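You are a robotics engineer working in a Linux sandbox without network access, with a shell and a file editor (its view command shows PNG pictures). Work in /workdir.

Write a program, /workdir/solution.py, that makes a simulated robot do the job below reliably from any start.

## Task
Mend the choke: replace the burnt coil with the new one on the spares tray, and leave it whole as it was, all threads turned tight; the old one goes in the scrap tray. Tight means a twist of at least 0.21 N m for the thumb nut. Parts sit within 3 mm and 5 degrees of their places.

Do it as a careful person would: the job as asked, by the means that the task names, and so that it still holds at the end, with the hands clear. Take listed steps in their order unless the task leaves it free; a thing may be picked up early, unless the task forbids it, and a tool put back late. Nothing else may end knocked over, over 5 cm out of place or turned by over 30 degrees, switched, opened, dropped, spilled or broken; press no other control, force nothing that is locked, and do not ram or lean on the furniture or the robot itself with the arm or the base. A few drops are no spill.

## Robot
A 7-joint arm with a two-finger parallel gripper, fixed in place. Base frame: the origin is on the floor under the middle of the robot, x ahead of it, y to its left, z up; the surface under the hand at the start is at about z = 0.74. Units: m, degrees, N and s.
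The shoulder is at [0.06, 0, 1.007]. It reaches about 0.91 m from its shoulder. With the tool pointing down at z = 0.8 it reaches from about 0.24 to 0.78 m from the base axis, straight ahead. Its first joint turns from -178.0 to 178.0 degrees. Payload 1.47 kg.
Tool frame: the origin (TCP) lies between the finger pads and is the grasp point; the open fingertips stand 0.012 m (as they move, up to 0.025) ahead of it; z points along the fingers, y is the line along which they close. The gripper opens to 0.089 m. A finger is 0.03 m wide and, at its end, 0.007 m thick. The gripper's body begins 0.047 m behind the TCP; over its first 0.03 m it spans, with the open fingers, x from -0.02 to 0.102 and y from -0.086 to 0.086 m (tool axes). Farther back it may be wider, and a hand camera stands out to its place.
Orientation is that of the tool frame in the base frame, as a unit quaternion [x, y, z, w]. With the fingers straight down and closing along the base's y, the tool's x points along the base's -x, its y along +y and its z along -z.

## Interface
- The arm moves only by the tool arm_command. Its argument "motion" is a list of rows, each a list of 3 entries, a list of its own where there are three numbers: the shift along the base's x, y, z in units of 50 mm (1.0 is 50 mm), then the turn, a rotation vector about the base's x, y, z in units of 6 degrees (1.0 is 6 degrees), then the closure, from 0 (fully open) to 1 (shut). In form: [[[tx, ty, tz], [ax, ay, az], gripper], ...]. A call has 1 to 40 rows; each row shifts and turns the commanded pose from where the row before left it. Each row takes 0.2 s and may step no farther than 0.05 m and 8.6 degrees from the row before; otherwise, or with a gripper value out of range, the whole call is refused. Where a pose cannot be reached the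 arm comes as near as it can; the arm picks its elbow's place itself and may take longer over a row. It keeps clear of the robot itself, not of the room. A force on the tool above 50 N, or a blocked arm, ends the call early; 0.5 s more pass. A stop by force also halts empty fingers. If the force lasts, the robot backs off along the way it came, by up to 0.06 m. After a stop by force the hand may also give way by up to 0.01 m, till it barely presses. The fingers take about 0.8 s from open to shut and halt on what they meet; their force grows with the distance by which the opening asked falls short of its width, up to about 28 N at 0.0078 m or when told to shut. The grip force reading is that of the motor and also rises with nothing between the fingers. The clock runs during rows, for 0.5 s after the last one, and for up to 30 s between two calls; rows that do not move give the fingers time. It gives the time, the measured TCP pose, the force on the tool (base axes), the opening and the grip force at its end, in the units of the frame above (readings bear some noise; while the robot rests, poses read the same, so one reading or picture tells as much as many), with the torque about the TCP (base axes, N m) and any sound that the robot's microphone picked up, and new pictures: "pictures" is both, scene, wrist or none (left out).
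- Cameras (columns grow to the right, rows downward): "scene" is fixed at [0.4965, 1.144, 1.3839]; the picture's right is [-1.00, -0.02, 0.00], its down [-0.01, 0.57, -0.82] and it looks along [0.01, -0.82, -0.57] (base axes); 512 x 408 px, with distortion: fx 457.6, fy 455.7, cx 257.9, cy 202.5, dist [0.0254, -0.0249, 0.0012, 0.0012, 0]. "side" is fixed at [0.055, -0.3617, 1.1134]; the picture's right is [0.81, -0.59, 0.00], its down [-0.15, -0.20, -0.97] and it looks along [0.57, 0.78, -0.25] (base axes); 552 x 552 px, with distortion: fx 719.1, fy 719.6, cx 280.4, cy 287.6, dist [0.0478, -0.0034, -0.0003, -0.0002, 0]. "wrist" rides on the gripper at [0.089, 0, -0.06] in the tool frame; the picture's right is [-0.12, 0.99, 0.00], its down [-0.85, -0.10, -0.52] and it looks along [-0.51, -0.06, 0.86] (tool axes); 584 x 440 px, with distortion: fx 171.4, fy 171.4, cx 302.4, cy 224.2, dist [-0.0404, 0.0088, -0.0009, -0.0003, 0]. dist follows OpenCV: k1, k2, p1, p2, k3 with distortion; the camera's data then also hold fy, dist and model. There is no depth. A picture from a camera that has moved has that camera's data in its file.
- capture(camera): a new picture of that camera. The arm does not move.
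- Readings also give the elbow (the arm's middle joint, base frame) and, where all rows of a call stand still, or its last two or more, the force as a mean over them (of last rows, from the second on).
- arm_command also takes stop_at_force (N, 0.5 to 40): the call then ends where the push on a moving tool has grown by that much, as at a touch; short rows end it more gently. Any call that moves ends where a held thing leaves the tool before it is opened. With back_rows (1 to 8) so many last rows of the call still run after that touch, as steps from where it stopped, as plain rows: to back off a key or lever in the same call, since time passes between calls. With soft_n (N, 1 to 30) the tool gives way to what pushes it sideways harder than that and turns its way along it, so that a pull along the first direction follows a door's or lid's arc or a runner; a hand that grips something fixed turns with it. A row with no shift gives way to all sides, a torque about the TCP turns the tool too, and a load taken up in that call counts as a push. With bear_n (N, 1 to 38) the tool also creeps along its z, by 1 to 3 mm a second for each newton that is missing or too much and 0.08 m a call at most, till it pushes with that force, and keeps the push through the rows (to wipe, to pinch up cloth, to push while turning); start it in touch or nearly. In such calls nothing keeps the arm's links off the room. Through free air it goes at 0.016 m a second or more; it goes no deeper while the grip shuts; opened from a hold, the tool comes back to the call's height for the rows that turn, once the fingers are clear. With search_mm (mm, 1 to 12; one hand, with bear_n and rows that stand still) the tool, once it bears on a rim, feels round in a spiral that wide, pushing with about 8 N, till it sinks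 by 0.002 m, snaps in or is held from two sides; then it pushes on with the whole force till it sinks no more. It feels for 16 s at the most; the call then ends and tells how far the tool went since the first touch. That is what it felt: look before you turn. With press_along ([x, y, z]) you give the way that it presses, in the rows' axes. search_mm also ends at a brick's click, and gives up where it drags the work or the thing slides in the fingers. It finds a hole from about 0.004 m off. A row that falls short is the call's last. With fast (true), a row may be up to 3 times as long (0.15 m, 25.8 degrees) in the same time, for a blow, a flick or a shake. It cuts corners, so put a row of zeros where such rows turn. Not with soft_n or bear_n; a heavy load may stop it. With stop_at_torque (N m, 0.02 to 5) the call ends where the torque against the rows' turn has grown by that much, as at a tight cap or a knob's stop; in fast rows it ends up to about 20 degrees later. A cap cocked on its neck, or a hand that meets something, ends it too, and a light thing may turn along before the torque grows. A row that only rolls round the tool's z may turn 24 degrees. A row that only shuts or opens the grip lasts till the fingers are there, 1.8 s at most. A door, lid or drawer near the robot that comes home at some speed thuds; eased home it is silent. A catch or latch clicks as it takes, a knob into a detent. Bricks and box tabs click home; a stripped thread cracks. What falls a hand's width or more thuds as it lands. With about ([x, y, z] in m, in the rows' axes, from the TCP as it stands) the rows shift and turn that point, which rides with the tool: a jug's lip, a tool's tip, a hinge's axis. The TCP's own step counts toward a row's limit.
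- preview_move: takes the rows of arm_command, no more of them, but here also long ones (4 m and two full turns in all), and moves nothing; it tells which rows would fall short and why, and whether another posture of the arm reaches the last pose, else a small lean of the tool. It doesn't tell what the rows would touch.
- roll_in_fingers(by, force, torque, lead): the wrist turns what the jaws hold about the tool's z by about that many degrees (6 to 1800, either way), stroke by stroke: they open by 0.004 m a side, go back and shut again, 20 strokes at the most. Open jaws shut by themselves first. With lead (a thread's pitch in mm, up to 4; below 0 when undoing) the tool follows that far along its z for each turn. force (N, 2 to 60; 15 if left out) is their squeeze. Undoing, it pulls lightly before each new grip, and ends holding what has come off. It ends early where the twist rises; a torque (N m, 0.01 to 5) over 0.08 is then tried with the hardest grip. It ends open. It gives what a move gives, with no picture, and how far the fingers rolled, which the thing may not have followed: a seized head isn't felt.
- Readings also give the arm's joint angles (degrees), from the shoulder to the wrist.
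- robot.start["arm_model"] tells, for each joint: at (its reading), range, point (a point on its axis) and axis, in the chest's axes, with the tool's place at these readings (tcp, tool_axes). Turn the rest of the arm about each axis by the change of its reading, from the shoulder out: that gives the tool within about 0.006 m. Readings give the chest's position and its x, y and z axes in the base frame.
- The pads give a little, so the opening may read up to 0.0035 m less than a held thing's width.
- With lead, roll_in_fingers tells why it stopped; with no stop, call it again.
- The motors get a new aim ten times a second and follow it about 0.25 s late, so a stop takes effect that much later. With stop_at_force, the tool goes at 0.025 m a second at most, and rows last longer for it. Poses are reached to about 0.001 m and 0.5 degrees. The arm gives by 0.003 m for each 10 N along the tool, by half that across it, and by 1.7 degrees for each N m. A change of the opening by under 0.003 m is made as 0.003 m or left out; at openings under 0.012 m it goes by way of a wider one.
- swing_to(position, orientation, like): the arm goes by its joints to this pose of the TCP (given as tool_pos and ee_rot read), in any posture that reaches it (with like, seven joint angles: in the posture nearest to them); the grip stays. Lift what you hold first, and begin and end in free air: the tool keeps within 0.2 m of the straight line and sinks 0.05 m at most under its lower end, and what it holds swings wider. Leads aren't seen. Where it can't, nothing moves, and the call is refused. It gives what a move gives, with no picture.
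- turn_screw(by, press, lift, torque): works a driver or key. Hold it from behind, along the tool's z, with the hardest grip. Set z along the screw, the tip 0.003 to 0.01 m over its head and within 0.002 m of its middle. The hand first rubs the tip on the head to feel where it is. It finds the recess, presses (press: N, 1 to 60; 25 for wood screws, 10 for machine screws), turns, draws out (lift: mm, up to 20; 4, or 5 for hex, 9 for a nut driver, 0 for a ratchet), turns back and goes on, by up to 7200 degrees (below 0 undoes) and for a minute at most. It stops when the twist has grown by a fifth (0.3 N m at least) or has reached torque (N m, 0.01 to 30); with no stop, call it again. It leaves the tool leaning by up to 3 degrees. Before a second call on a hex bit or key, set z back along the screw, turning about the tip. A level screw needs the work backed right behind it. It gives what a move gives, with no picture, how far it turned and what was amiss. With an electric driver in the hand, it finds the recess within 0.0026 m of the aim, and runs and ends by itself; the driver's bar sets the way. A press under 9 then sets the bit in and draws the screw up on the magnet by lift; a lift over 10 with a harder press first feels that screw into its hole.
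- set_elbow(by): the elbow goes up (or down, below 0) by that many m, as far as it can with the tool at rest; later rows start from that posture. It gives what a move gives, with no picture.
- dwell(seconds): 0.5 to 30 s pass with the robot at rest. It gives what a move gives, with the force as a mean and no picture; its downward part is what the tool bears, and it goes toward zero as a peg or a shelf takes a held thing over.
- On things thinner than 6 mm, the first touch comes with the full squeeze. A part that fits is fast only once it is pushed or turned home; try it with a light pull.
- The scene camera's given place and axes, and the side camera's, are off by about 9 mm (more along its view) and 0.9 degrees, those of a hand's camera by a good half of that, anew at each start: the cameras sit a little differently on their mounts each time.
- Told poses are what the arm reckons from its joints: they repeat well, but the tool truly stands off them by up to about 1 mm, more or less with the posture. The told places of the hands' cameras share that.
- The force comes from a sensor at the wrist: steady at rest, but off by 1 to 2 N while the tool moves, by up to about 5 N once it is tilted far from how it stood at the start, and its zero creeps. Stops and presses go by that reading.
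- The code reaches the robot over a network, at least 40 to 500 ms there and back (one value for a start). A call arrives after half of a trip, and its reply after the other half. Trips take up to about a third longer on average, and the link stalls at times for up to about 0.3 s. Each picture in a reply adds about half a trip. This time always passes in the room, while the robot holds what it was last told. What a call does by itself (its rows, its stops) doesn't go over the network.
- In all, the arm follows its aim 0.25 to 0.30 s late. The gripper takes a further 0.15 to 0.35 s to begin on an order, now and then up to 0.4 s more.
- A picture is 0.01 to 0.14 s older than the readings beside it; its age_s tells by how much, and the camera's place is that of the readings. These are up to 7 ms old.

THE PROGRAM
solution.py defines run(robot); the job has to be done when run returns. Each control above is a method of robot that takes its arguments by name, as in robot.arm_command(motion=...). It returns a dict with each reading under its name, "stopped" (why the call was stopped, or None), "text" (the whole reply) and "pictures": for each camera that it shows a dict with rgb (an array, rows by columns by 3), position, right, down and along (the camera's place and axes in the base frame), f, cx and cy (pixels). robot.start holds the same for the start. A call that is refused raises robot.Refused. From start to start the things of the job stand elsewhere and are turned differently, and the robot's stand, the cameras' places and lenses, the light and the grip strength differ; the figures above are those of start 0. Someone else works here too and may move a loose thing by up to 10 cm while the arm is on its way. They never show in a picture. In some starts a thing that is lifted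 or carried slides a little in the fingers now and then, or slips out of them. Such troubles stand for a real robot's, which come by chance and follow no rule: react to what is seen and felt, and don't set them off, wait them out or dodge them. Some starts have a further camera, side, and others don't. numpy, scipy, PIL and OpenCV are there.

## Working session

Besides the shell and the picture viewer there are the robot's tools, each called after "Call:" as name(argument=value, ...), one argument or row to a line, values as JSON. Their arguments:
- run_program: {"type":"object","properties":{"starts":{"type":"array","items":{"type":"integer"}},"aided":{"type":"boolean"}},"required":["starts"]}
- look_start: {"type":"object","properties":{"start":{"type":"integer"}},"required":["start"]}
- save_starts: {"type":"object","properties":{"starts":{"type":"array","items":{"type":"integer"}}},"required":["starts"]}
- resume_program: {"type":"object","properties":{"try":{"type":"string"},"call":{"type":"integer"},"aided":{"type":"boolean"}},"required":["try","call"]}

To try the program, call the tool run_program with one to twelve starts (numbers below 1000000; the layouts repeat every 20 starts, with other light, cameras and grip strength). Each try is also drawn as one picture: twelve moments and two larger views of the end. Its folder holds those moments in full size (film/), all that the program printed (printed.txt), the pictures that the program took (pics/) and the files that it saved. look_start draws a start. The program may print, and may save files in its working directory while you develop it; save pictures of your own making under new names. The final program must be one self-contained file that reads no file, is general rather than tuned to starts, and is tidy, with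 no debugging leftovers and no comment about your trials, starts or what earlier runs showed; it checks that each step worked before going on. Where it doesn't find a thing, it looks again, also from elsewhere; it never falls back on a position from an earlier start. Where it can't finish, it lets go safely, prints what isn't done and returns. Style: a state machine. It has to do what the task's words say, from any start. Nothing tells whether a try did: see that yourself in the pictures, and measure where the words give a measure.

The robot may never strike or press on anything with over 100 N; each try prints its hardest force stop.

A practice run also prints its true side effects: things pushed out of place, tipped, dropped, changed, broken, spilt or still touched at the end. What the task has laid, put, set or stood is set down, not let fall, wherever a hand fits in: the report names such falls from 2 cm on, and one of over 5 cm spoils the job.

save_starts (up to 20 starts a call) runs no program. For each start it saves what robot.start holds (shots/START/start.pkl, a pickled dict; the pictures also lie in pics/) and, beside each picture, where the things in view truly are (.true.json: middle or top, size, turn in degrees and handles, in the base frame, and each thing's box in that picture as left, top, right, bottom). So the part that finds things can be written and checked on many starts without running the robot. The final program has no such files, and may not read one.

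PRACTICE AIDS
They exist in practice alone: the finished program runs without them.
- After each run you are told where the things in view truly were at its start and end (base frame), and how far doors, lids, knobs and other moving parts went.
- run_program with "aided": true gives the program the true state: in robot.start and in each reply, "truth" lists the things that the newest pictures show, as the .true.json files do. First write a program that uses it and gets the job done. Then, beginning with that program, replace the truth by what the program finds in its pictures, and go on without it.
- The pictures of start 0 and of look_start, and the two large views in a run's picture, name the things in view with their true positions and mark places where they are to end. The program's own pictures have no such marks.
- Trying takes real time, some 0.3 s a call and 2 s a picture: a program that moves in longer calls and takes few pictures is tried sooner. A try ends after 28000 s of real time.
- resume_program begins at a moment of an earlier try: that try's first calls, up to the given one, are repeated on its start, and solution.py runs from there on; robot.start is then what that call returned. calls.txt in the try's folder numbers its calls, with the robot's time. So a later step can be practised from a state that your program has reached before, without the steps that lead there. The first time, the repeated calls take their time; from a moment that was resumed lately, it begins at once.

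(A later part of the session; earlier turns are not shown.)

```bash
cd /workdir; python3 -c "
import pickle,json
for s in range(20):
    d=pickle.load(open(f'shots/{s}/start.pkl','rb'))
    print(s,d['tool_pos'],d['ee_rot'],{c:(p['rgb'].shape[:2],p['f'],[round(x,2) for x in p['position']]) for c,p in d['pictures'].items()})
    t=json.load(open(f'shots/{s}/pics/000_scene.true.json'))
    for o in (t if isinstance(t,list) else t.get('things',t)):
        print('    ',{k:v for k,v in o.items() if k!='box'})
"
```

```text
0 [0.3889, 0.1619, 1.0965] [0.001, 1.0, -0.002, -0.001] {'scene': ((408, 512), 457.6, [np.float64(0.5), np.float64(1.14), np.float64(1.38)]), 'wrist': ((440, 584), 171.4, [np.float64(0.3), np.float64(0.16), np.float64(1.16)]), 'side': ((552, 552), 719.1, [np.float64(0.06), np.float64(-0.36), np.float64(1.11)])}
     {'name': 'choke core', 'centre': [0.608, 0.352, 0.799], 'size': [0.158, 0.088, 0.118], 'yaw': -33.0, 'tilt': 0, 'foot_top_z': [0.74, 0.858]}
     {'name': 'coil', 'centre': [0.577, 0.372, 0.797], 'size': [0.053, 0.053, 0.051], 'yaw': -33.0, 'tilt': 1, 'foot_top_z': [0.771, 0.823]}
     {'name': 'coil', 'centre': [0.493, 0.652, 0.77], 'size': [0.053, 0.053, 0.051], 'yaw': 68.0, 'tilt': 0, 'foot_top_z': [0.745, 0.795]}
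     {'name': 'yoke bar', 'centre': [0.608, 0.352, 0.836], 'size': [0.101, 0.027, 0.019], 'yaw': -33.0, 'tilt': 0, 'foot_top_z': [0.827, 0.846]}
     {'name': 'thumb nut', 'centre': [0.577, 0.372, 0.854], 'size': [0.029, 0.028, 0.016], 'yaw': -33.0, 'tilt': 0, 'foot_top_z': [0.846, 0.862]}
     {'name': 'thumb nut', 'centre': [0.639, 0.332, 0.854], 'size': [0.029, 0.028, 0.016], 'yaw': -33.0, 'tilt': 0, 'foot_top_z': [0.846, 0.862]}
     {'name': 'burnt coil', 'centre': [0.639, 0.331, 0.797], 'size': [0.053, 0.053, 0.051], 'yaw': -33.0, 'tilt': 1, 'foot_top_z': [0.771, 0.823]}
     {'name': 'scrap tray', 'top': [0.566, 0.101, 0.744], 'size': [0.122, 0.112], 'yaw': -90.0}
     {'name': 'scrap tray', 'centre': [0.566, 0.101, 0.753], 'size': [0.133, 0.124, 0.026], 'yaw': -90.0, 'tilt': 0, 'foot_top_z': [0.74, 0.766]}
1 [0.3019, 0.3296, 1.0696] [0.0, 1.0, 0.0, 0.0] {'scene': ((408, 512), 552.8, [np.float64(0.02), np.float64(1.35), np.float64(1.7)]), 'wrist': ((440, 584), 213.2, [np.float64(0.21), np.float64(0.33), np.float64(1.13)]), 'side': ((552, 552), 568.7, [np.float64(0.11), np.float64(-0.28), np.float64(1.2)])}
     {'name': 'choke core', 'centre': [0.453, 0.541, 0.793], 'size': [0.16, 0.09, 0.12], 'yaw': -156.0, 'tilt': 0, 'foot_top_z': [0.733, 0.853]}
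     {'name': 'coil', 'centre': [0.417, 0.762, 0.763], 'size': [0.053, 0.053, 0.051], 'yaw': 136.0, 'tilt': 0, 'foot_top_z': [0.737, 0.789]}
     {'name': 'coil', 'centre': [0.419, 0.526, 0.791], 'size': [0.053, 0.053, 0.051], 'yaw': -156.0, 'tilt': 1, 'foot_top_z': [0.765, 0.817]}
     {'name': 'yoke bar', 'centre': [0.454, 0.541, 0.83], 'size': [0.103, 0.028, 0.019], 'yaw': -156.0, 'tilt': 0, 'foot_top_z': [0.821, 0.84]}
     {'name': 'thumb nut', 'centre': [0.488, 0.557, 0.848], 'size': [0.03, 0.028, 0.016], 'yaw': -156.0, 'tilt': 0, 'foot_top_z': [0.84, 0.856]}
     {'name': 'thumb nut', 'centre': [0.419, 0.526, 0.848], 'size': [0.03, 0.028, 0.016], 'yaw': -156.0, 'tilt': 0, 'foot_top_z': [0.84, 0.856]}
     {'name': 'burnt coil', 'centre': [0.488, 0.557, 0.791], 'size': [0.053, 0.053, 0.051], 'yaw': -156.0, 'tilt': 1, 'foot_top_z': [0.765, 0.817]}
     {'name': 'scrap tray', 'top': [0.359, 0.345, 0.737], 'size': [0.118, 0.121], 'yaw': -165.0}
     {'name': 'scrap tray', 'centre': [0.359, 0.345, 0.747], 'size': [0.13, 0.134, 0.028], 'yaw': -165.0, 'tilt': 0, 'foot_top_z': [0.733, 0.761]}
     {'name': 'leaflet', 'centre': [0.675, 0.299, 0.87], 'size': [0.435, 0.199, 0.275], 'yaw': -98.0, 'tilt': 0, 'foot_top_z': [0.733, 1.008]}
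2 [0.3798, 0.347, 1.0703] [0.001, 1.0, 0.0, 0.0] {'scene': ((408, 512), 547.3, [np.float64(0.2), np.float64(0.77), np.float64(1.67)]), 'wrist': ((440, 584), 208.3, [np.float64(0.29), np.float64(0.34), np.float64(1.13)]), 'side': ((552, 552), 618.2, [np.float64(-0.13), np.float64(0.99), np.float64(1.07)])}
     {'name': 'choke core', 'centre': [0.466, 0.372, 0.801], 'size': [0.144, 0.081, 0.108], 'yaw': -139.0, 'tilt': 0, 'foot_top_z': [0.747, 0.855]}
     {'name': 'coil', 'centre': [0.58, 0.636, 0.774], 'size': [0.048, 0.048, 0.046], 'yaw': 76.0, 'tilt': 0, 'foot_top_z': [0.751, 0.797]}
     {'name': 'coil', 'centre': [0.44, 0.35, 0.799], 'size': [0.048, 0.048, 0.046], 'yaw': -139.0, 'tilt': 1, 'foot_top_z': [0.775, 0.822]}
     {'name': 'yoke bar', 'centre': [0.466, 0.372, 0.834], 'size': [0.092, 0.025, 0.017], 'yaw': -139.0, 'tilt': 0, 'foot_top_z': [0.826, 0.843]}
     {'name': 'thumb nut', 'centre': [0.491, 0.395, 0.85], 'size': [0.027, 0.026, 0.014], 'yaw': -139.0, 'tilt': 0, 'foot_top_z': [0.843, 0.857]}
     {'name': 'thumb nut', 'centre': [0.44, 0.35, 0.85], 'size': [0.027, 0.026, 0.014], 'yaw': -139.0, 'tilt': 0, 'foot_top_z': [0.843, 0.857]}
     {'name': 'burnt coil', 'centre': [0.491, 0.395, 0.799], 'size': [0.048, 0.048, 0.046], 'yaw': -139.0, 'tilt': 1, 'foot_top_z': [0.775, 0.822]}
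     {'name': 'scrap tray', 'top': [0.569, -0.006, 0.751], 'size': [0.13, 0.114], 'yaw': -86.0}
3 [0.4188, -0.1452, 1.0398] [0.0, 1.0, 0.0, 0.0] {'scene': ((408, 512), 552.8, [np.float64(0.57), np.float64(0.84), np.float64(1.83)]), 'wrist': ((440, 584), 172.4, [np.float64(0.33), np.float64(-0.14), np.float64(1.1)]), 'side': ((552, 552), 737.6, [np.float64(0.51), np.float64(1.16), np.float64(1.28)])}
     {'name': 'choke core', 'centre': [0.657, -0.032, 0.796], 'size': [0.145, 0.081, 0.109], 'yaw': -111.0, 'tilt': 0, 'foot_top_z': [0.742, 0.85]}
     {'name': 'coil', 'centre': [0.67, 0.0, 0.794], 'size': [0.048, 0.048, 0.047], 'yaw': -111.0, 'tilt': 1, 'foot_top_z': [0.77, 0.818]}
     {'name': 'coil', 'centre': [0.872, 0.109, 0.769], 'size': [0.048, 0.048, 0.047], 'yaw': -133.0, 'tilt': 0, 'foot_top_z': [0.746, 0.792]}
     {'name': 'yoke bar', 'centre': [0.657, -0.032, 0.83], 'size': [0.093, 0.025, 0.017], 'yaw': -111.0, 'tilt': 0, 'foot_top_z': [0.821, 0.839]}
     {'name': 'thumb nut', 'centre': [0.67, 0.0, 0.846], 'size': [0.027, 0.026, 0.015], 'yaw': -111.0, 'tilt': 0, 'foot_top_z': [0.839, 0.853]}
     {'name': 'thumb nut', 'centre': [0.645, -0.063, 0.846], 'size': [0.027, 0.026, 0.015], 'yaw': -111.0, 'tilt': 0, 'foot_top_z': [0.839, 0.853]}
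     {'name': 'burnt coil', 'centre': [0.645, -0.064, 0.794], 'size': [0.048, 0.048, 0.047], 'yaw': -111.0, 'tilt': 1, 'foot_top_z': [0.77, 0.818]}
     {'name': 'scrap tray', 'top': [0.35, -0.37, 0.746], 'size': [0.127, 0.114], 'yaw': -131.0}
     {'name': 'scrap tray', 'centre': [0.35, -0.37, 0.757], 'size': [0.139, 0.126, 0.03], 'yaw': -131.0, 'tilt': 0, 'foot_top_z': [0.742, 0.772]}
     {'name': 'leaflet', 'centre': [0.706, -0.282, 0.875], 'size': [0.422, 0.194, 0.267], 'yaw': -133.0, 'tilt': 0, 'foot_top_z': [0.742, 1.009]}
4 [0.4457, 0.0915, 1.0775] [0.002, 1.0, 0.001, 0.0] {'scene': ((408, 512), 493.2, [np.float64(0.05), np.float64(0.81), np.float64(1.53)]), 'wrist': ((440, 584), 186.1, [np.float64(0.36), np.float64(0.09), np.float64(1.14)]), 'side': ((552, 552), 737.6, [np.float64(0.04), np.float64(-0.74), np.float64(1.3)])}
     {'name': 'choke core', 'centre': [0.435, 0.394, 0.8], 'size': [0.152, 0.085, 0.114], 'yaw': -95.0, 'tilt': 0, 'foot_top_z': [0.743, 0.857]}
     {'name': 'coil', 'centre': [0.439, 0.43, 0.798], 'size': [0.051, 0.051, 0.049], 'yaw': -95.0, 'tilt': 1, 'foot_top_z': [0.773, 0.822]}
     {'name': 'coil', 'centre': [0.46, 0.634, 0.772], 'size': [0.051, 0.051, 0.049], 'yaw': -61.0, 'tilt': 0, 'foot_top_z': [0.747, 0.796]}
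     {'name': 'yoke bar', 'centre': [0.435, 0.394, 0.836], 'size': [0.097, 0.026, 0.018], 'yaw': -95.0, 'tilt': 0, 'foot_top_z': [0.826, 0.845]}
     {'name': 'thumb nut', 'centre': [0.439, 0.429, 0.852], 'size': [0.028, 0.027, 0.015], 'yaw': -95.0, 'tilt': 0, 'foot_top_z': [0.845, 0.86]}
     {'name': 'thumb nut', 'centre': [0.432, 0.359, 0.852], 'size': [0.028, 0.027, 0.015], 'yaw': -95.0, 'tilt': 0, 'foot_top_z': [0.845, 0.86]}
     {'name': 'burnt coil', 'centre': [0.432, 0.358, 0.798], 'size': [0.051, 0.051, 0.049], 'yaw': -95.0, 'tilt': 1, 'foot_top_z': [0.773, 0.822]}
     {'name': 'scrap tray', 'top': [0.413, 0.074, 0.747], 'size': [0.132, 0.122], 'yaw': -101.0}
     {'name': 'scrap tray', 'centre': [0.413, 0.074, 0.757], 'size': [0.144, 0.134, 0.027], 'yaw': -101.0, 'tilt': 0, 'foot_top_z': [0.743, 0.77]}
     {'name': 'leaflet', 'centre': [0.729, 0.314, 0.886], 'size': [0.452, 0.207, 0.286], 'yaw': -84.0, 'tilt': 0, 'foot_top_z': [0.743, 1.029]}
5 [0.4561, -0.0791, 1.0434] [0.0, 1.0, 0.0, 0.0] {'scene': ((408, 512), 489.2, [np.float64(0.17), np.float64(0.97), np.float64(1.38)]), 'wrist': ((440, 584), 200.7, [np.float64(0.36), np.float64(-0.07), np.float64(1.11)]), 'side': ((552, 552), 759.9, [np.float64(0.0), np.float64(1.72), np.float64(1.52)])}
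     {'name': 'choke core', 'centre': [0.497, 0.228, 0.791], 'size': [0.152, 0.085, 0.113], 'yaw': -105.0, 'tilt': 0, 'foot_top_z': [0.735, 0.848]}
     {'name': 'coil', 'centre': [0.507, 0.262, 0.789], 'size': [0.051, 0.051, 0.049], 'yaw': -105.0, 'tilt': 1, 'foot_top_z': [0.764, 0.814]}
     {'name': 'coil', 'centre': [0.526, 0.626, 0.763], 'size': [0.051, 0.051, 0.049], 'yaw': 44.0, 'tilt': 0, 'foot_top_z': [0.738, 0.787]}
     {'name': 'yoke bar', 'centre': [0.497, 0.228, 0.827], 'size': [0.097, 0.026, 0.018], 'yaw': -105.0, 'tilt': 0, 'foot_top_z': [0.817, 0.836]}
     {'name': 'thumb nut', 'centre': [0.507, 0.262, 0.843], 'size': [0.028, 0.027, 0.015], 'yaw': -105.0, 'tilt': 0, 'foot_top_z': [0.836, 0.851]}
     {'name': 'thumb nut', 'centre': [0.488, 0.193, 0.843], 'size': [0.028, 0.027, 0.015], 'yaw': -105.0, 'tilt': 0, 'foot_top_z': [0.836, 0.851]}
     {'name': 'burnt coil', 'centre': [0.488, 0.193, 0.789], 'size': [0.051, 0.051, 0.049], 'yaw': -105.0, 'tilt': 1, 'foot_top_z': [0.764, 0.814]}
     {'name': 'scrap tray', 'top': [0.574, 0.04, 0.739], 'size': [0.135, 0.119], 'yaw': -87.0}
     {'name': 'scrap tray', 'centre': [0.574, 0.04, 0.749], 'size': [0.148, 0.131, 0.028], 'yaw': -87.0, 'tilt': 0, 'foot_top_z': [0.735, 0.763]}
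6 [0.4495, 0.0956, 1.1089] [0.001, 1.0, 0.0, 0.0] {'scene': ((408, 512), 558.3, [np.float64(0.57), np.float64(1.04), np.float64(2.11)]), 'wrist': ((440, 584), 183.4, [np.float64(0.36), np.float64(0.1), np.float64(1.17)]), 'side': ((552, 552), 767.5, [np.float64(0.54), np.float64(1.11), np.float64(1.26)])}
     {'name': 'choke core', 'centre': [0.723, 0.028, 0.798], 'size': [0.152, 0.085, 0.113], 'yaw': 171.0, 'tilt': 0, 'foot_top_z': [0.741, 0.854]}
     {'name': 'coil', 'centre': [0.758, 0.023, 0.796], 'size': [0.051, 0.051, 0.049], 'yaw': 171.0, 'tilt': 1, 'foot_top_z': [0.771, 0.82]}
     {'name': 'coil', 'centre': [0.866, 0.178, 0.769], 'size': [0.051, 0.051, 0.049], 'yaw': -130.0, 'tilt': 0, 'foot_top_z': [0.745, 0.794]}
     {'name': 'yoke bar', 'centre': [0.723, 0.028, 0.833], 'size': [0.097, 0.026, 0.018], 'yaw': 171.0, 'tilt': 0, 'foot_top_z': [0.824, 0.842]}
     {'name': 'thumb nut', 'centre': [0.758, 0.023, 0.85], 'size': [0.028, 0.027, 0.015], 'yaw': 171.0, 'tilt': 0, 'foot_top_z': [0.842, 0.857]}
     {'name': 'thumb nut', 'centre': [0.688, 0.034, 0.85], 'size': [0.028, 0.027, 0.015], 'yaw': 171.0, 'tilt': 0, 'foot_top_z': [0.842, 0.857]}
     {'name': 'burnt coil', 'centre': [0.688, 0.034, 0.796], 'size': [0.051, 0.051, 0.049], 'yaw': 171.0, 'tilt': 1, 'foot_top_z': [0.771, 0.82]}
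     {'name': 'scrap tray', 'top': [0.448, -0.239, 0.745], 'size': [0.128, 0.124], 'yaw': -149.0}
7 [0.4135, -0.3378, 1.0541] [0.001, 1.0, -0.001, 0.0] {'scene': ((408, 512), 518.9, [np.float64(-0.37), np.float64(-0.18), np.float64(1.41)]), 'wrist': ((440, 584), 174.5, [np.float64(0.32), np.float64(-0.34), np.float64(1.11)]), 'side': ((552, 552), 752.4, [np.float64(-1.06), np.float64(0.38), np.float64(1.34)])}
     {'name': 'choke core', 'centre': [0.335, -0.414, 0.791], 'size': [0.16, 0.09, 0.12], 'yaw': -126.0, 'tilt': 0, 'foot_top_z': [0.732, 0.851]}
     {'name': 'coil', 'centre': [0.687, -0.376, 0.761], 'size': [0.053, 0.053, 0.051], 'yaw': 126.0, 'tilt': 0, 'foot_top_z': [0.735, 0.787]}
     {'name': 'coil', 'centre': [0.313, -0.445, 0.789], 'size': [0.053, 0.053, 0.051], 'yaw': -126.0, 'tilt': 1, 'foot_top_z': [0.763, 0.815]}
     {'name': 'yoke bar', 'centre': [0.335, -0.414, 0.829], 'size': [0.103, 0.028, 0.019], 'yaw': -126.0, 'tilt': 0, 'foot_top_z': [0.819, 0.838]}
     {'name': 'thumb nut', 'centre': [0.357, -0.384, 0.846], 'size': [0.03, 0.028, 0.016], 'yaw': -126.0, 'tilt': 0, 'foot_top_z': [0.838, 0.854]}
     {'name': 'thumb nut', 'centre': [0.313, -0.445, 0.846], 'size': [0.03, 0.028, 0.016], 'yaw': -126.0, 'tilt': 0, 'foot_top_z': [0.838, 0.854]}
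     {'name': 'burnt coil', 'centre': [0.357, -0.384, 0.789], 'size': [0.053, 0.053, 0.051], 'yaw': -126.0, 'tilt': 1, 'foot_top_z': [0.763, 0.815]}
     {'name': 'scrap tray', 'top': [0.067, -0.435, 0.735], 'size': [0.133, 0.115], 'yaw': 170.0}
     {'name': 'leaflet', 'centre': [0.362, -0.626, 0.866], 'size': [0.425, 0.195, 0.269], 'yaw': -169.0, 'tilt': 0, 'foot_top_z': [0.731, 1.0]}
     {'name': 'spares tray', 'centre': [0.696, -0.358, 0.736], 'size': [0.127, 0.127, 0.01], 'yaw': -124.0, 'tilt': 0, 'foot_top_z': [0.731, 0.741]}
8 [0.4033, 0.3504, 1.0617] [0.0, 1.0, 0.0, 0.001] {'scene': ((408, 512), 504.6, [np.float64(0.04), np.float64(0.7), np.float64(1.62)]), 'wrist': ((440, 584), 177.9, [np.float64(0.32), np.float64(0.36), np.float64(1.12)]), 'side': ((552, 552), 752.4, [np.float64(-0.66), np.float64(1.42), np.float64(1.36)])}
     {'name': 'choke core', 'centre': [0.521, 0.445, 0.796], 'size': [0.161, 0.09, 0.121], 'yaw': -145.0, 'tilt': 0, 'foot_top_z': [0.736, 0.856]}
     {'name': 'coil', 'centre': [0.552, 0.466, 0.794], 'size': [0.054, 0.054, 0.052], 'yaw': -145.0, 'tilt': 1, 'foot_top_z': [0.768, 0.82]}
     {'name': 'coil', 'centre': [0.488, 0.613, 0.766], 'size': [0.054, 0.054, 0.052], 'yaw': -77.0, 'tilt': 0, 'foot_top_z': [0.74, 0.792]}
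     {'name': 'yoke bar', 'centre': [0.521, 0.445, 0.834], 'size': [0.103, 0.028, 0.019], 'yaw': -145.0, 'tilt': 0, 'foot_top_z': [0.824, 0.844]}
     {'name': 'thumb nut', 'centre': [0.552, 0.466, 0.852], 'size': [0.03, 0.029, 0.016], 'yaw': -145.0, 'tilt': 0, 'foot_top_z': [0.844, 0.86]}
     {'name': 'thumb nut', 'centre': [0.49, 0.423, 0.852], 'size': [0.03, 0.029, 0.016], 'yaw': -145.0, 'tilt': 0, 'foot_top_z': [0.844, 0.86]}
     {'name': 'burnt coil', 'centre': [0.49, 0.423, 0.794], 'size': [0.054, 0.054, 0.052], 'yaw': -145.0, 'tilt': 1, 'foot_top_z': [0.768, 0.82]}
     {'name': 'scrap tray', 'top': [0.561, -0.035, 0.74], 'size': [0.137, 0.122], 'yaw': -84.0}
     {'name': 'spares tray', 'centre': [0.476, 0.604, 0.741], 'size': [0.131, 0.131, 0.011], 'yaw': -100.0, 'tilt': 0, 'foot_top_z': [0.736, 0.747]}
9 [0.4192, 0.3304, 1.0227] [0.0, 1.0, 0.0, 0.0] {'scene': ((408, 512), 558.3, [np.float64(-0.66), np.float64(0.61), np.float64(1.75)]), 'wrist': ((440, 584), 174.3, [np.float64(0.33), np.float64(0.33), np.float64(1.08)]), 'side': ((552, 552), 660.4, [np.float64(0.34), np.float64(-0.39), np.float64(1.26)])}
     {'name': 'choke core', 'centre': [0.297, 0.47, 0.798], 'size': [0.157, 0.088, 0.117], 'yaw': -54.0, 'tilt': 0, 'foot_top_z': [0.739, 0.856]}
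     {'name': 'coil', 'centre': [0.275, 0.5, 0.796], 'size': [0.052, 0.052, 0.05], 'yaw': -54.0, 'tilt': 1, 'foot_top_z': [0.77, 0.821]}
     {'name': 'coil', 'centre': [-0.01, 0.653, 0.768], 'size': [0.052, 0.052, 0.05], 'yaw': 118.0, 'tilt': 0, 'foot_top_z': [0.743, 0.793]}
< truncated lines 97-107 >
...': -164.0, 'tilt': 0, 'foot_top_z': [0.744, 0.793]}
     {'name': 'yoke bar', 'centre': [0.518, 0.36, 0.833], 'size': [0.097, 0.026, 0.018], 'yaw': -63.0, 'tilt': 0, 'foot_top_z': [0.824, 0.842]}
     {'name': 'thumb nut', 'centre': [0.501, 0.391, 0.849], 'size': [0.028, 0.027, 0.015], 'yaw': -63.0, 'tilt': 0, 'foot_top_z': [0.842, 0.857]}
     {'name': 'thumb nut', 'centre': [0.534, 0.328, 0.849], 'size': [0.028, 0.027, 0.015], 'yaw': -63.0, 'tilt': 0, 'foot_top_z': [0.842, 0.857]}
     {'name': 'burnt coil', 'centre': [0.534, 0.328, 0.795], 'size': [0.051, 0.051, 0.049], 'yaw': -63.0, 'tilt': 1, 'foot_top_z': [0.77, 0.82]}
     {'name': 'scrap tray', 'top': [0.491, 0.017, 0.744], 'size': [0.123, 0.115], 'yaw': -80.0}
11 [0.2552, 0.4366, 1.0535] [0.0, 1.0, 0.0, 0.0] {'scene': ((408, 512), 569.5, [np.float64(0.19), np.float64(0.93), np.float64(1.42)]), 'wrist': ((440, 584), 180.4, [np.float64(0.16), np.float64(0.44), np.float64(1.12)]), 'side': ((552, 552), 615.6, [np.float64(0.04), np.float64(-0.35), np.float64(1.17)])}
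     {'name': 'choke core', 'centre': [0.574, 0.325, 0.79], 'size': [0.139, 0.078, 0.104], 'yaw': -91.0, 'tilt': 0, 'foot_top_z': [0.738, 0.842]}
     {'name': 'coil', 'centre': [0.574, 0.358, 0.788], 'size': [0.046, 0.046, 0.044], 'yaw': -91.0, 'tilt': 1, 'foot_top_z': [0.765, 0.81]}
     {'name': 'coil', 'centre': [0.486, 0.514, 0.764], 'size': [0.046, 0.046, 0.044], 'yaw': -151.0, 'tilt': 0, 'foot_top_z': [0.742, 0.787]}
     {'name': 'yoke bar', 'centre': [0.574, 0.325, 0.822], 'size': [0.089, 0.024, 0.017], 'yaw': -91.0, 'tilt': 0, 'foot_top_z': [0.814, 0.831]}
     {'name': 'thumb nut', 'centre': [0.574, 0.358, 0.837], 'size': [0.026, 0.025, 0.014], 'yaw': -91.0, 'tilt': 0, 'foot_top_z': [0.831, 0.844]}
     {'name': 'thumb nut', 'centre': [0.573, 0.293, 0.837], 'size': [0.026, 0.025, 0.014], 'yaw': -91.0, 'tilt': 0, 'foot_top_z': [0.831, 0.844]}
     {'name': 'burnt coil', 'centre': [0.573, 0.293, 0.788], 'size': [0.046, 0.046, 0.044], 'yaw': -91.0, 'tilt': 1, 'foot_top_z': [0.765, 0.81]}
     {'name': 'scrap tray', 'top': [0.412, 0.169, 0.742], 'size': [0.138, 0.11], 'yaw': -10.0}
     {'name': 'spares tray', 'centre': [0.486, 0.514, 0.743], 'size': [0.129, 0.129, 0.01], 'yaw': -89.0, 'tilt': 0, 'foot_top_z': [0.738, 0.748]}
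     {'name': 'scrap tray', 'centre': [0.412, 0.169, 0.753], 'size': [0.151, 0.121, 0.029], 'yaw': -10.0, 'tilt': 0, 'foot_top_z': [0.738, 0.767]}
12 [0.4313, 0.3145, 1.0587] [0.0, 1.0, 0.0, 0.0] {'scene': ((408, 512), 552.8, [np.float64(0.45), np.float64(-0.51), np.float64(1.5)]), 'wrist': ((440, 584), 195.8, [np.float64(0.34), np.float64(0.32), np.float64(1.12)]), 'side': ((552, 552), 752.4, [np.float64(0.64), np.float64(-1.01), np.float64(1.17)])}
     {'name': 'choke core', 'centre': [0.319, 0.534, 0.8], 'size': [0.147, 0.082, 0.11], 'yaw': -8.0, 'tilt': 0, 'foot_top_z': [0.745, 0.855]}
     {'name': 'coil', 'centre': [0.285, 0.539, 0.798], 'size': [0.049, 0.049, 0.047], 'yaw': -8.0, 'tilt': 1, 'foot_top_z': [0.774, 0.822]}
     {'name': 'coil', 'centre': [0.118, 0.658, 0.773], 'size': [0.049, 0.049, 0.047], 'yaw': 17.0, 'tilt': 0, 'foot_top_z': [0.749, 0.796]}
     {'name': 'yoke bar', 'centre': [0.319, 0.534, 0.834], 'size': [0.094, 0.025, 0.018], 'yaw': -8.0, 'tilt': 0, 'foot_top_z': [0.825, 0.843]}
     {'name': 'thumb nut', 'centre': [0.285, 0.539, 0.85], 'size': [0.027, 0.026, 0.015], 'yaw': -8.0, 'tilt': 0, 'foot_top_z': [0.843, 0.858]}
     {'name': 'thumb nut', 'centre': [0.353, 0.529, 0.85], 'size': [0.027, 0.026, 0.015], 'yaw': -8.0, 'tilt': 0, 'foot_top_z': [0.843, 0.858]}
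     {'name': 'burnt coil', 'centre': [0.353, 0.529, 0.798], 'size': [0.049, 0.049, 0.047], 'yaw': -8.0, 'tilt': 1, 'foot_top_z': [0.774, 0.822]}
     {'name': 'scrap tray', 'top': [0.393, 0.382, 0.749], 'size': [0.127, 0.119], 'yaw': 88.0}
     {'name': 'scrap tray', 'centre': [0.393, 0.382, 0.758], 'size': [0.139, 0.131, 0.026], 'yaw': 88.0, 'tilt': 0, 'foot_top_z': [0.745, 0.772]}
     {'name': 'leaflet', 'centre': [0.563, 0.667, 0.878], 'size': [0.422, 0.193, 0.266], 'yaw': -39.0, 'tilt': 0, 'foot_top_z': [0.745, 1.012]}
13 [0.0783, 0.4119, 1.0951] [0.0, 1.0, -0.001, 0.0] {'scene': ((408, 512), 547.3, [np.float64(0.01), np.float64(-0.28), np.float64(1.93)]), 'wrist': ((440, 584), 162.9, [np.float64(-0.01), np.float64(0.41), np.float64(1.16)]), 'side': ((552, 552), 580.2, [np.float64(0.1), np.float64(-0.39), np.float64(1.28)])}
     {'name': 'choke core', 'centre': [0.536, 0.383, 0.801], 'size': [0.144, 0.081, 0.107], 'yaw': -75.0, 'tilt': 0, 'foot_top_z': [0.748, 0.855]}
     {'name': 'coil', 'centre': [0.527, 0.416, 0.799], 'size': [0.048, 0.048, 0.046], 'yaw': -75.0, 'tilt': 1, 'foot_top_z': [0.776, 0.823]}
     {'name': 'coil', 'centre': [0.442, 0.748, 0.774], 'size': [0.048, 0.048, 0.046], 'yaw': 128.0, 'tilt': 0, 'foot_top_z': [0.751, 0.797]}
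     {'name': 'yoke bar', 'centre': [0.536, 0.383, 0.835], 'size': [0.092, 0.025, 0.017], 'yaw': -75.0, 'tilt': 0, 'foot_top_z': [0.826, 0.843]}
     {'name': 'thumb nut', 'centre': [0.527, 0.416, 0.851], 'size': [0.027, 0.026, 0.014], 'yaw': -75.0, 'tilt': 0, 'foot_top_z': [0.843, 0.858]}
     {'name': 'thumb nut', 'centre': [0.545, 0.351, 0.851], 'size': [0.027, 0.026, 0.014], 'yaw': -75.0, 'tilt': 0, 'foot_top_z': [0.843, 0.858]}
     {'name': 'burnt coil', 'centre': [0.545, 0.35, 0.799], 'size': [0.048, 0.048, 0.046], 'yaw': -75.0, 'tilt': 1, 'foot_top_z': [0.776, 0.823]}
     {'name': 'scrap tray', 'top': [0.623, 0.12, 0.752], 'size': [0.124, 0.109], 'yaw': -85.0}
14 [0.3507, 0.3467, 1.0522] [0.0, 1.0, 0.0, 0.0] {'scene': ((408, 512), 479.2, [np.float64(0.25), np.float64(0.84), np.float64(1.57)]), 'wrist': ((440, 584), 280.2, [np.float64(0.26), np.float64(0.34), np.float64(1.12)]), 'side': ((552, 552), 684.3, [np.float64(0.19), np.float64(-0.33), np.float64(1.26)])}
     {'name': 'choke core', 'centre': [0.521, 0.433, 0.804], 'size': [0.149, 0.084, 0.112], 'yaw': -154.0, 'tilt': 0, 'foot_top_z': [0.748, 0.86]}
     {'name': 'coil', 'centre': [0.514, 0.647, 0.776], 'size': [0.05, 0.05, 0.048], 'yaw': -178.0, 'tilt': 0, 'foot_top_z': [0.752, 0.8]}
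     {'name': 'coil', 'centre': [0.49, 0.418, 0.802], 'size': [0.05, 0.05, 0.048], 'yaw': -154.0, 'tilt': 1, 'foot_top_z': [0.778, 0.826]}
     {'name': 'yoke bar', 'centre': [0.521, 0.433, 0.839], 'size': [0.096, 0.026, 0.018], 'yaw': -154.0, 'tilt': 0, 'foot_top_z': [0.83, 0.848]}
     {'name': 'thumb nut', 'centre': [0.553, 0.449, 0.855], 'size': [0.028, 0.027, 0.015], 'yaw': -154.0, 'tilt': 0, 'foot_top_z': [0.848, 0.863]}
     {'name': 'thumb nut', 'centre': [0.49, 0.418, 0.855], 'size': [0.028, 0.027, 0.015], 'yaw': -154.0, 'tilt': 0, 'foot_top_z': [0.848, 0.863]}
     {'name': 'burnt coil', 'centre': [0.553, 0.449, 0.802], 'size': [0.05, 0.05, 0.048], 'yaw': -154.0, 'tilt': 1, 'foot_top_z': [0.778, 0.826]}
     {'name': 'scrap tray', 'top': [0.5, 0.129, 0.752], 'size': [0.126, 0.124], 'yaw': -109.0}
     {'name': 'scrap tray', 'centre': [0.5, 0.129, 0.762], 'size': [0.138, 0.137, 0.027], 'yaw': -109.0, 'tilt': 0, 'foot_top_z': [0.748, 0.775]}
     {'name': 'spares tray', 'centre': [0.505, 0.64, 0.753], 'size': [0.123, 0.123, 0.009], 'yaw': -82.0, 'tilt': 0, 'foot_top_z': [0.748, 0.757]}
15 [0.4195, 0.1924, 1.0629] [0.0, 1.0, 0.0, 0.0] {'scene': ((408, 512), 558.3, [np.float64(-0.13), np.float64(1.12), np.float64(1.84)]), 'wrist': ((440, 584), 232.3, [np.float64(0.33), np.float64(0.19), np.float64(1.13)]), 'side': ((552, 552), 558.8, [np.float64(-0.23), np.float64(1.04), np.float64(1.16)])}
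     {'name': 'choke core', 'centre': [0.355, 0.432, 0.808], 'size': [0.155, 0.087, 0.116], 'yaw': -114.0, 'tilt': 0, 'foot_top_z': [0.75, 0.865]}
     {'name': 'coil', 'centre': [0.444, 0.768, 0.778], 'size': [0.052, 0.052, 0.05], 'yaw': 51.0, 'tilt': 0, 'foot_top_z': [0.754, 0.803]}
     {'name': 'coil', 'centre': [0.341, 0.398, 0.805], 'size': [0.052, 0.052, 0.05], 'yaw': -114.0, 'tilt': 1, 'foot_top_z': [0.78, 0.83]}
     {'name': 'yoke bar', 'centre': [0.355, 0.432, 0.844], 'size': [0.099, 0.027, 0.019], 'yaw': -114.0, 'tilt': 0, 'foot_top_z': [0.834, 0.853]}
     {'name': 'thumb nut', 'centre': [0.37, 0.465, 0.861], 'size': [0.029, 0.028, 0.016], 'yaw': -114.0, 'tilt': 0, 'foot_top_z': [0.853, 0.869]}
     {'name': 'thumb nut', 'centre': [0.341, 0.399, 0.861], 'size': [0.029, 0.028, 0.016], 'yaw': -114.0, 'tilt': 0, 'foot_top_z': [0.853, 0.869]}
     {'name': 'burnt coil', 'centre': [0.37, 0.465, 0.805], 'size': [0.052, 0.052, 0.05], 'yaw': -114.0, 'tilt': 1, 'foot_top_z': [0.78, 0.83]}
     {'name': 'scrap tray', 'top': [0.435, 0.16, 0.754], 'size': [0.13, 0.122], 'yaw': -98.0}
     {'name': 'scrap tray', 'centre': [0.435, 0.16, 0.764], 'size': [0.142, 0.134, 0.028], 'yaw': -98.0, 'tilt': 0, 'foot_top_z': [0.75, 0.778]}
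     {'name': 'leaflet', 'centre': [0.719, 0.374, 0.886], 'size': [0.432, 0.198, 0.273], 'yaw': -82.0, 'tilt': 0, 'foot_top_z': [0.75, 1.023]}
16 [0.3931, 0.2441, 1.0959] [0.0, 1.0, 0.0, 0.0] {'scene': ((408, 512), 456.2, [np.float64(0.26), np.float64(0.8), np.float64(1.64)]), 'wrist': ((440, 584), 165.8, [np.float64(0.3), np.float64(0.25), np.float64(1.15)]), 'side': ((552, 552), 730.3, [np.float64(-0.29), np.float64(1.24), np.float64(1.28)])}
     {'name': 'choke core', 'centre': [0.548, 0.413, 0.797], 'size': [0.154, 0.086, 0.115], 'yaw': -151.0, 'tilt': 0, 'foot_top_z': [0.739, 0.854]}
     {'name': 'coil', 'centre': [0.544, 0.649, 0.768], 'size': [0.051, 0.051, 0.049], 'yaw': 22.0, 'tilt': 0, 'foot_top_z': [0.743, 0.793]}
     {'name': 'coil', 'centre': [0.517, 0.396, 0.794], 'size': [0.051, 0.051, 0.049], 'yaw': -151.0, 'tilt': 1, 'foot_top_z': [0.769, 0.82]}
     {'name': 'yoke bar', 'centre': [0.548, 0.413, 0.833], 'size': [0.099, 0.027, 0.019], 'yaw': -151.0, 'tilt': 0, 'foot_top_z': [0.823, 0.842]}
     {'name': 'thumb nut', 'centre': [0.58, 0.431, 0.85], 'size': [0.029, 0.027, 0.015], 'yaw': -151.0, 'tilt': 0, 'foot_top_z': [0.842, 0.857]}
     {'name': 'thumb nut', 'centre': [0.517, 0.396, 0.85], 'size': [0.029, 0.027, 0.015], 'yaw': -151.0, 'tilt': 0, 'foot_top_z': [0.842, 0.857]}
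     {'name': 'burnt coil', 'centre': [0.58, 0.431, 0.794], 'size': [0.051, 0.051, 0.049], 'yaw': -151.0, 'tilt': 1, 'foot_top_z': [0.769, 0.82]}
     {'name': 'scrap tray', 'top': [0.614, 0.042, 0.743], 'size': [0.118, 0.126], 'yaw': -98.0}
17 [0.3705, 0.3453, 1.0824] [0.001, 1.0, 0.001, 0.002] {'scene': ((408, 512), 524.7, [np.float64(0.14), np.float64(-0.22), np.float64(1.49)]), 'wrist': ((440, 584), 227.2, [np.float64(0.28), np.float64(0.34), np.float64(1.15)]), 'side': ((552, 552), 574.2, [np.float64(0.44), np.float64(1.16), np.float64(1.22)])}
     {'name': 'choke core', 'centre': [0.507, 0.315, 0.801], 'size': [0.146, 0.082, 0.109], 'yaw': -55.0, 'tilt': 0, 'foot_top_z': [0.747, 0.856]}
     {'name': 'coil', 'centre': [0.583, 0.651, 0.774], 'size': [0.049, 0.049, 0.047], 'yaw': -165.0, 'tilt': 0, 'foot_top_z': [0.751, 0.798]}
     {'name': 'coil', 'centre': [0.527, 0.287, 0.799], 'size': [0.049, 0.049, 0.047], 'yaw': -55.0, 'tilt': 1, 'foot_top_z': [0.776, 0.823]}
     {'name': 'yoke bar', 'centre': [0.507, 0.315, 0.836], 'size': [0.094, 0.025, 0.018], 'yaw': -55.0, 'tilt': 0, 'foot_top_z': [0.827, 0.844]}
     {'name': 'thumb nut', 'centre': [0.487, 0.343, 0.852], 'size': [0.027, 0.026, 0.015], 'yaw': -55.0, 'tilt': 0, 'foot_top_z': [0.844, 0.859]}
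     {'name': 'thumb nut', 'centre': [0.526, 0.288, 0.852], 'size': [0.027, 0.026, 0.015], 'yaw': -55.0, 'tilt': 0, 'foot_top_z': [0.844, 0.859]}
     {'name': 'burnt coil', 'centre': [0.487, 0.343, 0.799], 'size': [0.049, 0.049, 0.047], 'yaw': -55.0, 'tilt': 1, 'foot_top_z': [0.776, 0.823]}
     {'name': 'scrap tray', 'top': [0.482, 0.082, 0.751], 'size': [0.119, 0.12], 'yaw': -89.0}
     {'name': 'scrap tray', 'centre': [0.482, 0.082, 0.762], 'size': [0.13, 0.132, 0.029], 'yaw': -89.0, 'tilt': 0, 'foot_top_z': [0.747, 0.776]}
18 [0.1448, 0.4159, 1.0839] [-0.002, 1.0, 0.0, 0.0] {'scene': ((408, 512), 575.2, [np.float64(0.15), np.float64(-0.06), np.float64(1.59)]), 'wrist': ((440, 584), 181.3, [np.float64(0.05), np.float64(0.41), np.float64(1.15)]), 'side': ((552, 552), 767.5, [np.float64(-0.17), np.float64(-0.57), np.float64(1.28)])}
     {'name': 'choke core', 'centre': [0.479, 0.483, 0.794], 'size': [0.155, 0.087, 0.116], 'yaw': -52.0, 'tilt': 0, 'foot_top_z': [0.736, 0.852]}
     {'name': 'coil', 'centre': [0.489, 0.68, 0.765], 'size': [0.052, 0.052, 0.05], 'yaw': 114.0, 'tilt': 0, 'foot_top_z': [0.74, 0.79]}
     {'name': 'coil', 'centre': [0.501, 0.454, 0.792], 'size': [0.052, 0.052, 0.05], 'yaw': -52.0, 'tilt': 1, 'foot_top_z': [0.767, 0.817]}
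     {'name': 'yoke bar', 'centre': [0.479, 0.483, 0.831], 'size': [0.099, 0.027, 0.019], 'yaw': -52.0, 'tilt': 0, 'foot_top_z': [0.821, 0.84]}
     {'name': 'thumb nut', 'centre': [0.457, 0.512, 0.848], 'size': [0.029, 0.028, 0.016], 'yaw': -52.0, 'tilt': 0, 'foot_top_z': [0.84, 0.855]}
     {'name': 'thumb nut', 'centre': [0.501, 0.454, 0.848], 'size': [0.029, 0.028, 0.016], 'yaw': -52.0, 'tilt': 0, 'foot_top_z': [0.84, 0.855]}
     {'name': 'burnt coil', 'centre': [0.457, 0.512, 0.792], 'size': [0.052, 0.052, 0.05], 'yaw': -52.0, 'tilt': 1, 'foot_top_z': [0.767, 0.817]}
     {'name': 'scrap tray', 'top': [0.406, 0.28, 0.741], 'size': [0.118, 0.115], 'yaw': 105.0}
     {'name': 'scrap tray', 'centre': [0.406, 0.28, 0.751], 'size': [0.129, 0.127, 0.029], 'yaw': 105.0, 'tilt': 0, 'foot_top_z': [0.736, 0.765]}
19 [0.1432, 0.335, 1.0223] [-0.001, 1.0, 0.0, 0.0] {'scene': ((408, 512), 488.6, [np.float64(0.4), np.float64(-0.38), np.float64(1.4)]), 'wrist': ((440, 584), 178.2, [np.float64(0.05), np.float64(0.34), np.float64(1.08)]), 'side': ((552, 552), 666.5, [np.float64(-0.51), np.float64(0.7), np.float64(1.31)])}
     {'name': 'choke core', 'centre': [0.286, 0.513, 0.8], 'size': [0.152, 0.085, 0.113], 'yaw': -43.0, 'tilt': 0, 'foot_top_z': [0.743, 0.856]}
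     {'name': 'coil', 'centre': [0.26, 0.537, 0.797], 'size': [0.051, 0.051, 0.049], 'yaw': -43.0, 'tilt': 1, 'foot_top_z': [0.773, 0.822]}
     {'name': 'coil', 'centre': [0.02, 0.688, 0.771], 'size': [0.051, 0.051, 0.049], 'yaw': 6.0, 'tilt': 0, 'foot_top_z': [0.747, 0.795]}
     {'name': 'yoke bar', 'centre': [0.286, 0.513, 0.835], 'size': [0.097, 0.026, 0.018], 'yaw': -43.0, 'tilt': 0, 'foot_top_z': [0.826, 0.844]}
     {'name': 'thumb nut', 'centre': [0.26, 0.537, 0.852], 'size': [0.028, 0.027, 0.015], 'yaw': -43.0, 'tilt': 0, 'foot_top_z': [0.844, 0.859]}
     {'name': 'thumb nut', 'centre': [0.312, 0.489, 0.852], 'size': [0.028, 0.027, 0.015], 'yaw': -43.0, 'tilt': 0, 'foot_top_z': [0.844, 0.859]}
     {'name': 'burnt coil', 'centre': [0.313, 0.489, 0.797], 'size': [0.051, 0.051, 0.049], 'yaw': -43.0, 'tilt': 1, 'foot_top_z': [0.773, 0.822]}
     {'name': 'scrap tray', 'top': [0.558, 0.194, 0.747], 'size': [0.129, 0.127], 'yaw': -40.0}
```

```bash
cd /workdir; mkdir -p dev view; cat > dev/truth.py <<'E'
import json,pickle,numpy as np
def load(s):
    d=pickle.load(open(f'/workdir/shots/{s}/start.pkl','rb'))
    T=[]
    for c in d['pictures']:
        for o in json.load(open(f'/workdir/shots/{s}/pics/000_{c}.true.json'))['things']:
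            o={k:v for k,v in o.items() if k!='box'}
            if o not in T: T.append(o)
    R={}
    for o in T:
        n=o['name']
        if 'top' in o: n+=' top'
        if n=='coil' and o['tilt']==0 and o['centre'][2]<0.785: n='new'
        R.setdefault(n,[]).append(o)
    return d,R
E
python3 -c "
import sys;sys.path.insert(0,'dev')
from truth import *
import cv2
for s in range(20):
    d,R=load(s)
    f=lambda n:(R[n][0].get('centre',R[n][0].get('top'))[:2],R[n][0]['yaw'],round(float(np.hypot(R[n][0].get('centre',R[n][0].get('top'))[0]-.06,R[n][0].get('centre',R[n][0].get('top'))[1])),3)) if n in R else None
    print(s,f('choke core'),'new',f('new'),'scrap',f('scrap tray top'),'leaf',f('leaflet'), set(R)-{'choke core','new','coil','yoke bar','thumb nut','burnt coil','scrap tray','scrap tray top','leaflet','spares tray'})
for cam in ['scene','wrist','side']:
  for k in range(2):
    ims=[]
    for s in range(k*10,k*10+10):
        d,R=load(s); im=d['pictures'][cam]['rgb'][...,::-1].copy(); cv2.putText(im,str(s),(5,25),0,1,(0,255,255),2); ims.append(im)
    ims+= [ims[0]*0]*2
    cv2.imwrite(f'view/{cam}{k}.png',np.vstack([np.hstack(ims[i*4:i*4+4]) for i in range(3)]))
"
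```

```text
0 ([0.608, 0.352], -33.0, 0.651) new ([0.493, 0.652], 68.0, 0.783) scrap ([0.566, 0.101], -90.0, 0.516) leaf None set()
1 ([0.453, 0.541], -156.0, 0.669) new ([0.417, 0.762], 136.0, 0.841) scrap ([0.359, 0.345], -165.0, 0.457) leaf ([0.675, 0.299], -98.0, 0.684) set()
2 ([0.466, 0.372], -139.0, 0.551) new ([0.58, 0.636], 76.0, 0.822) scrap ([0.569, -0.006], -86.0, 0.509) leaf None set()
3 ([0.657, -0.032], -111.0, 0.598) new ([0.872, 0.109], -133.0, 0.819) scrap ([0.35, -0.37], -131.0, 0.47) leaf ([0.706, -0.282], -133.0, 0.705) set()
4 ([0.435, 0.394], -95.0, 0.544) new ([0.46, 0.634], -61.0, 0.75) scrap ([0.413, 0.074], -101.0, 0.361) leaf ([0.729, 0.314], -84.0, 0.739) set()
5 ([0.497, 0.228], -105.0, 0.493) new ([0.526, 0.626], 44.0, 0.78) scrap ([0.574, 0.04], -87.0, 0.516) leaf None set()
6 ([0.723, 0.028], 171.0, 0.664) new ([0.866, 0.178], -130.0, 0.825) scrap ([0.448, -0.239], -149.0, 0.456) leaf None set()
7 ([0.335, -0.414], -126.0, 0.497) new ([0.687, -0.376], 126.0, 0.731) scrap ([0.067, -0.435], 170.0, 0.435) leaf ([0.362, -0.626], -169.0, 0.695) set()
8 ([0.521, 0.445], -145.0, 0.641) new ([0.488, 0.613], -77.0, 0.748) scrap ([0.561, -0.035], -84.0, 0.502) leaf None set()
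9 ([0.297, 0.47], -54.0, 0.526) new ([-0.01, 0.653], 118.0, 0.657) scrap ([0.49, 0.248], -36.0, 0.496) leaf ([0.502, 0.663], -39.0, 0.797) set()
10 ([0.518, 0.36], -63.0, 0.583) new ([0.576, 0.583], -164.0, 0.779) scrap ([0.491, 0.017], -80.0, 0.431) leaf None set()
11 ([0.574, 0.325], -91.0, 0.608) new ([0.486, 0.514], -151.0, 0.668) scrap ([0.412, 0.169], -10.0, 0.39) leaf None set()
12 ([0.319, 0.534], -8.0, 0.593) new ([0.118, 0.658], 17.0, 0.661) scrap ([0.393, 0.382], 88.0, 0.507) leaf ([0.563, 0.667], -39.0, 0.835) set()
13 ([0.536, 0.383], -75.0, 0.611) new ([0.442, 0.748], 128.0, 0.84) scrap ([0.623, 0.12], -85.0, 0.576) leaf None set()
14 ([0.521, 0.433], -154.0, 0.632) new ([0.514, 0.647], -178.0, 0.79) scrap ([0.5, 0.129], -109.0, 0.459) leaf None set()
15 ([0.355, 0.432], -114.0, 0.523) new ([0.444, 0.768], 51.0, 0.859) scrap ([0.435, 0.16], -98.0, 0.408) leaf ([0.719, 0.374], -82.0, 0.758) set()
16 ([0.548, 0.413], -151.0, 0.639) new ([0.544, 0.649], 22.0, 0.81) scrap ([0.614, 0.042], -98.0, 0.556) leaf None set()
17 ([0.507, 0.315], -55.0, 0.547) new ([0.583, 0.651], -165.0, 0.835) scrap ([0.482, 0.082], -89.0, 0.43) leaf None set()
18 ([0.479, 0.483], -52.0, 0.639) new ([0.489, 0.68], 114.0, 0.804) scrap ([0.406, 0.28], 105.0, 0.445) leaf None set()
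19 ([0.286, 0.513], -43.0, 0.561) new ([0.02, 0.688], 6.0, 0.689) scrap ([0.558, 0.194], -40.0, 0.534) leaf None set()
```

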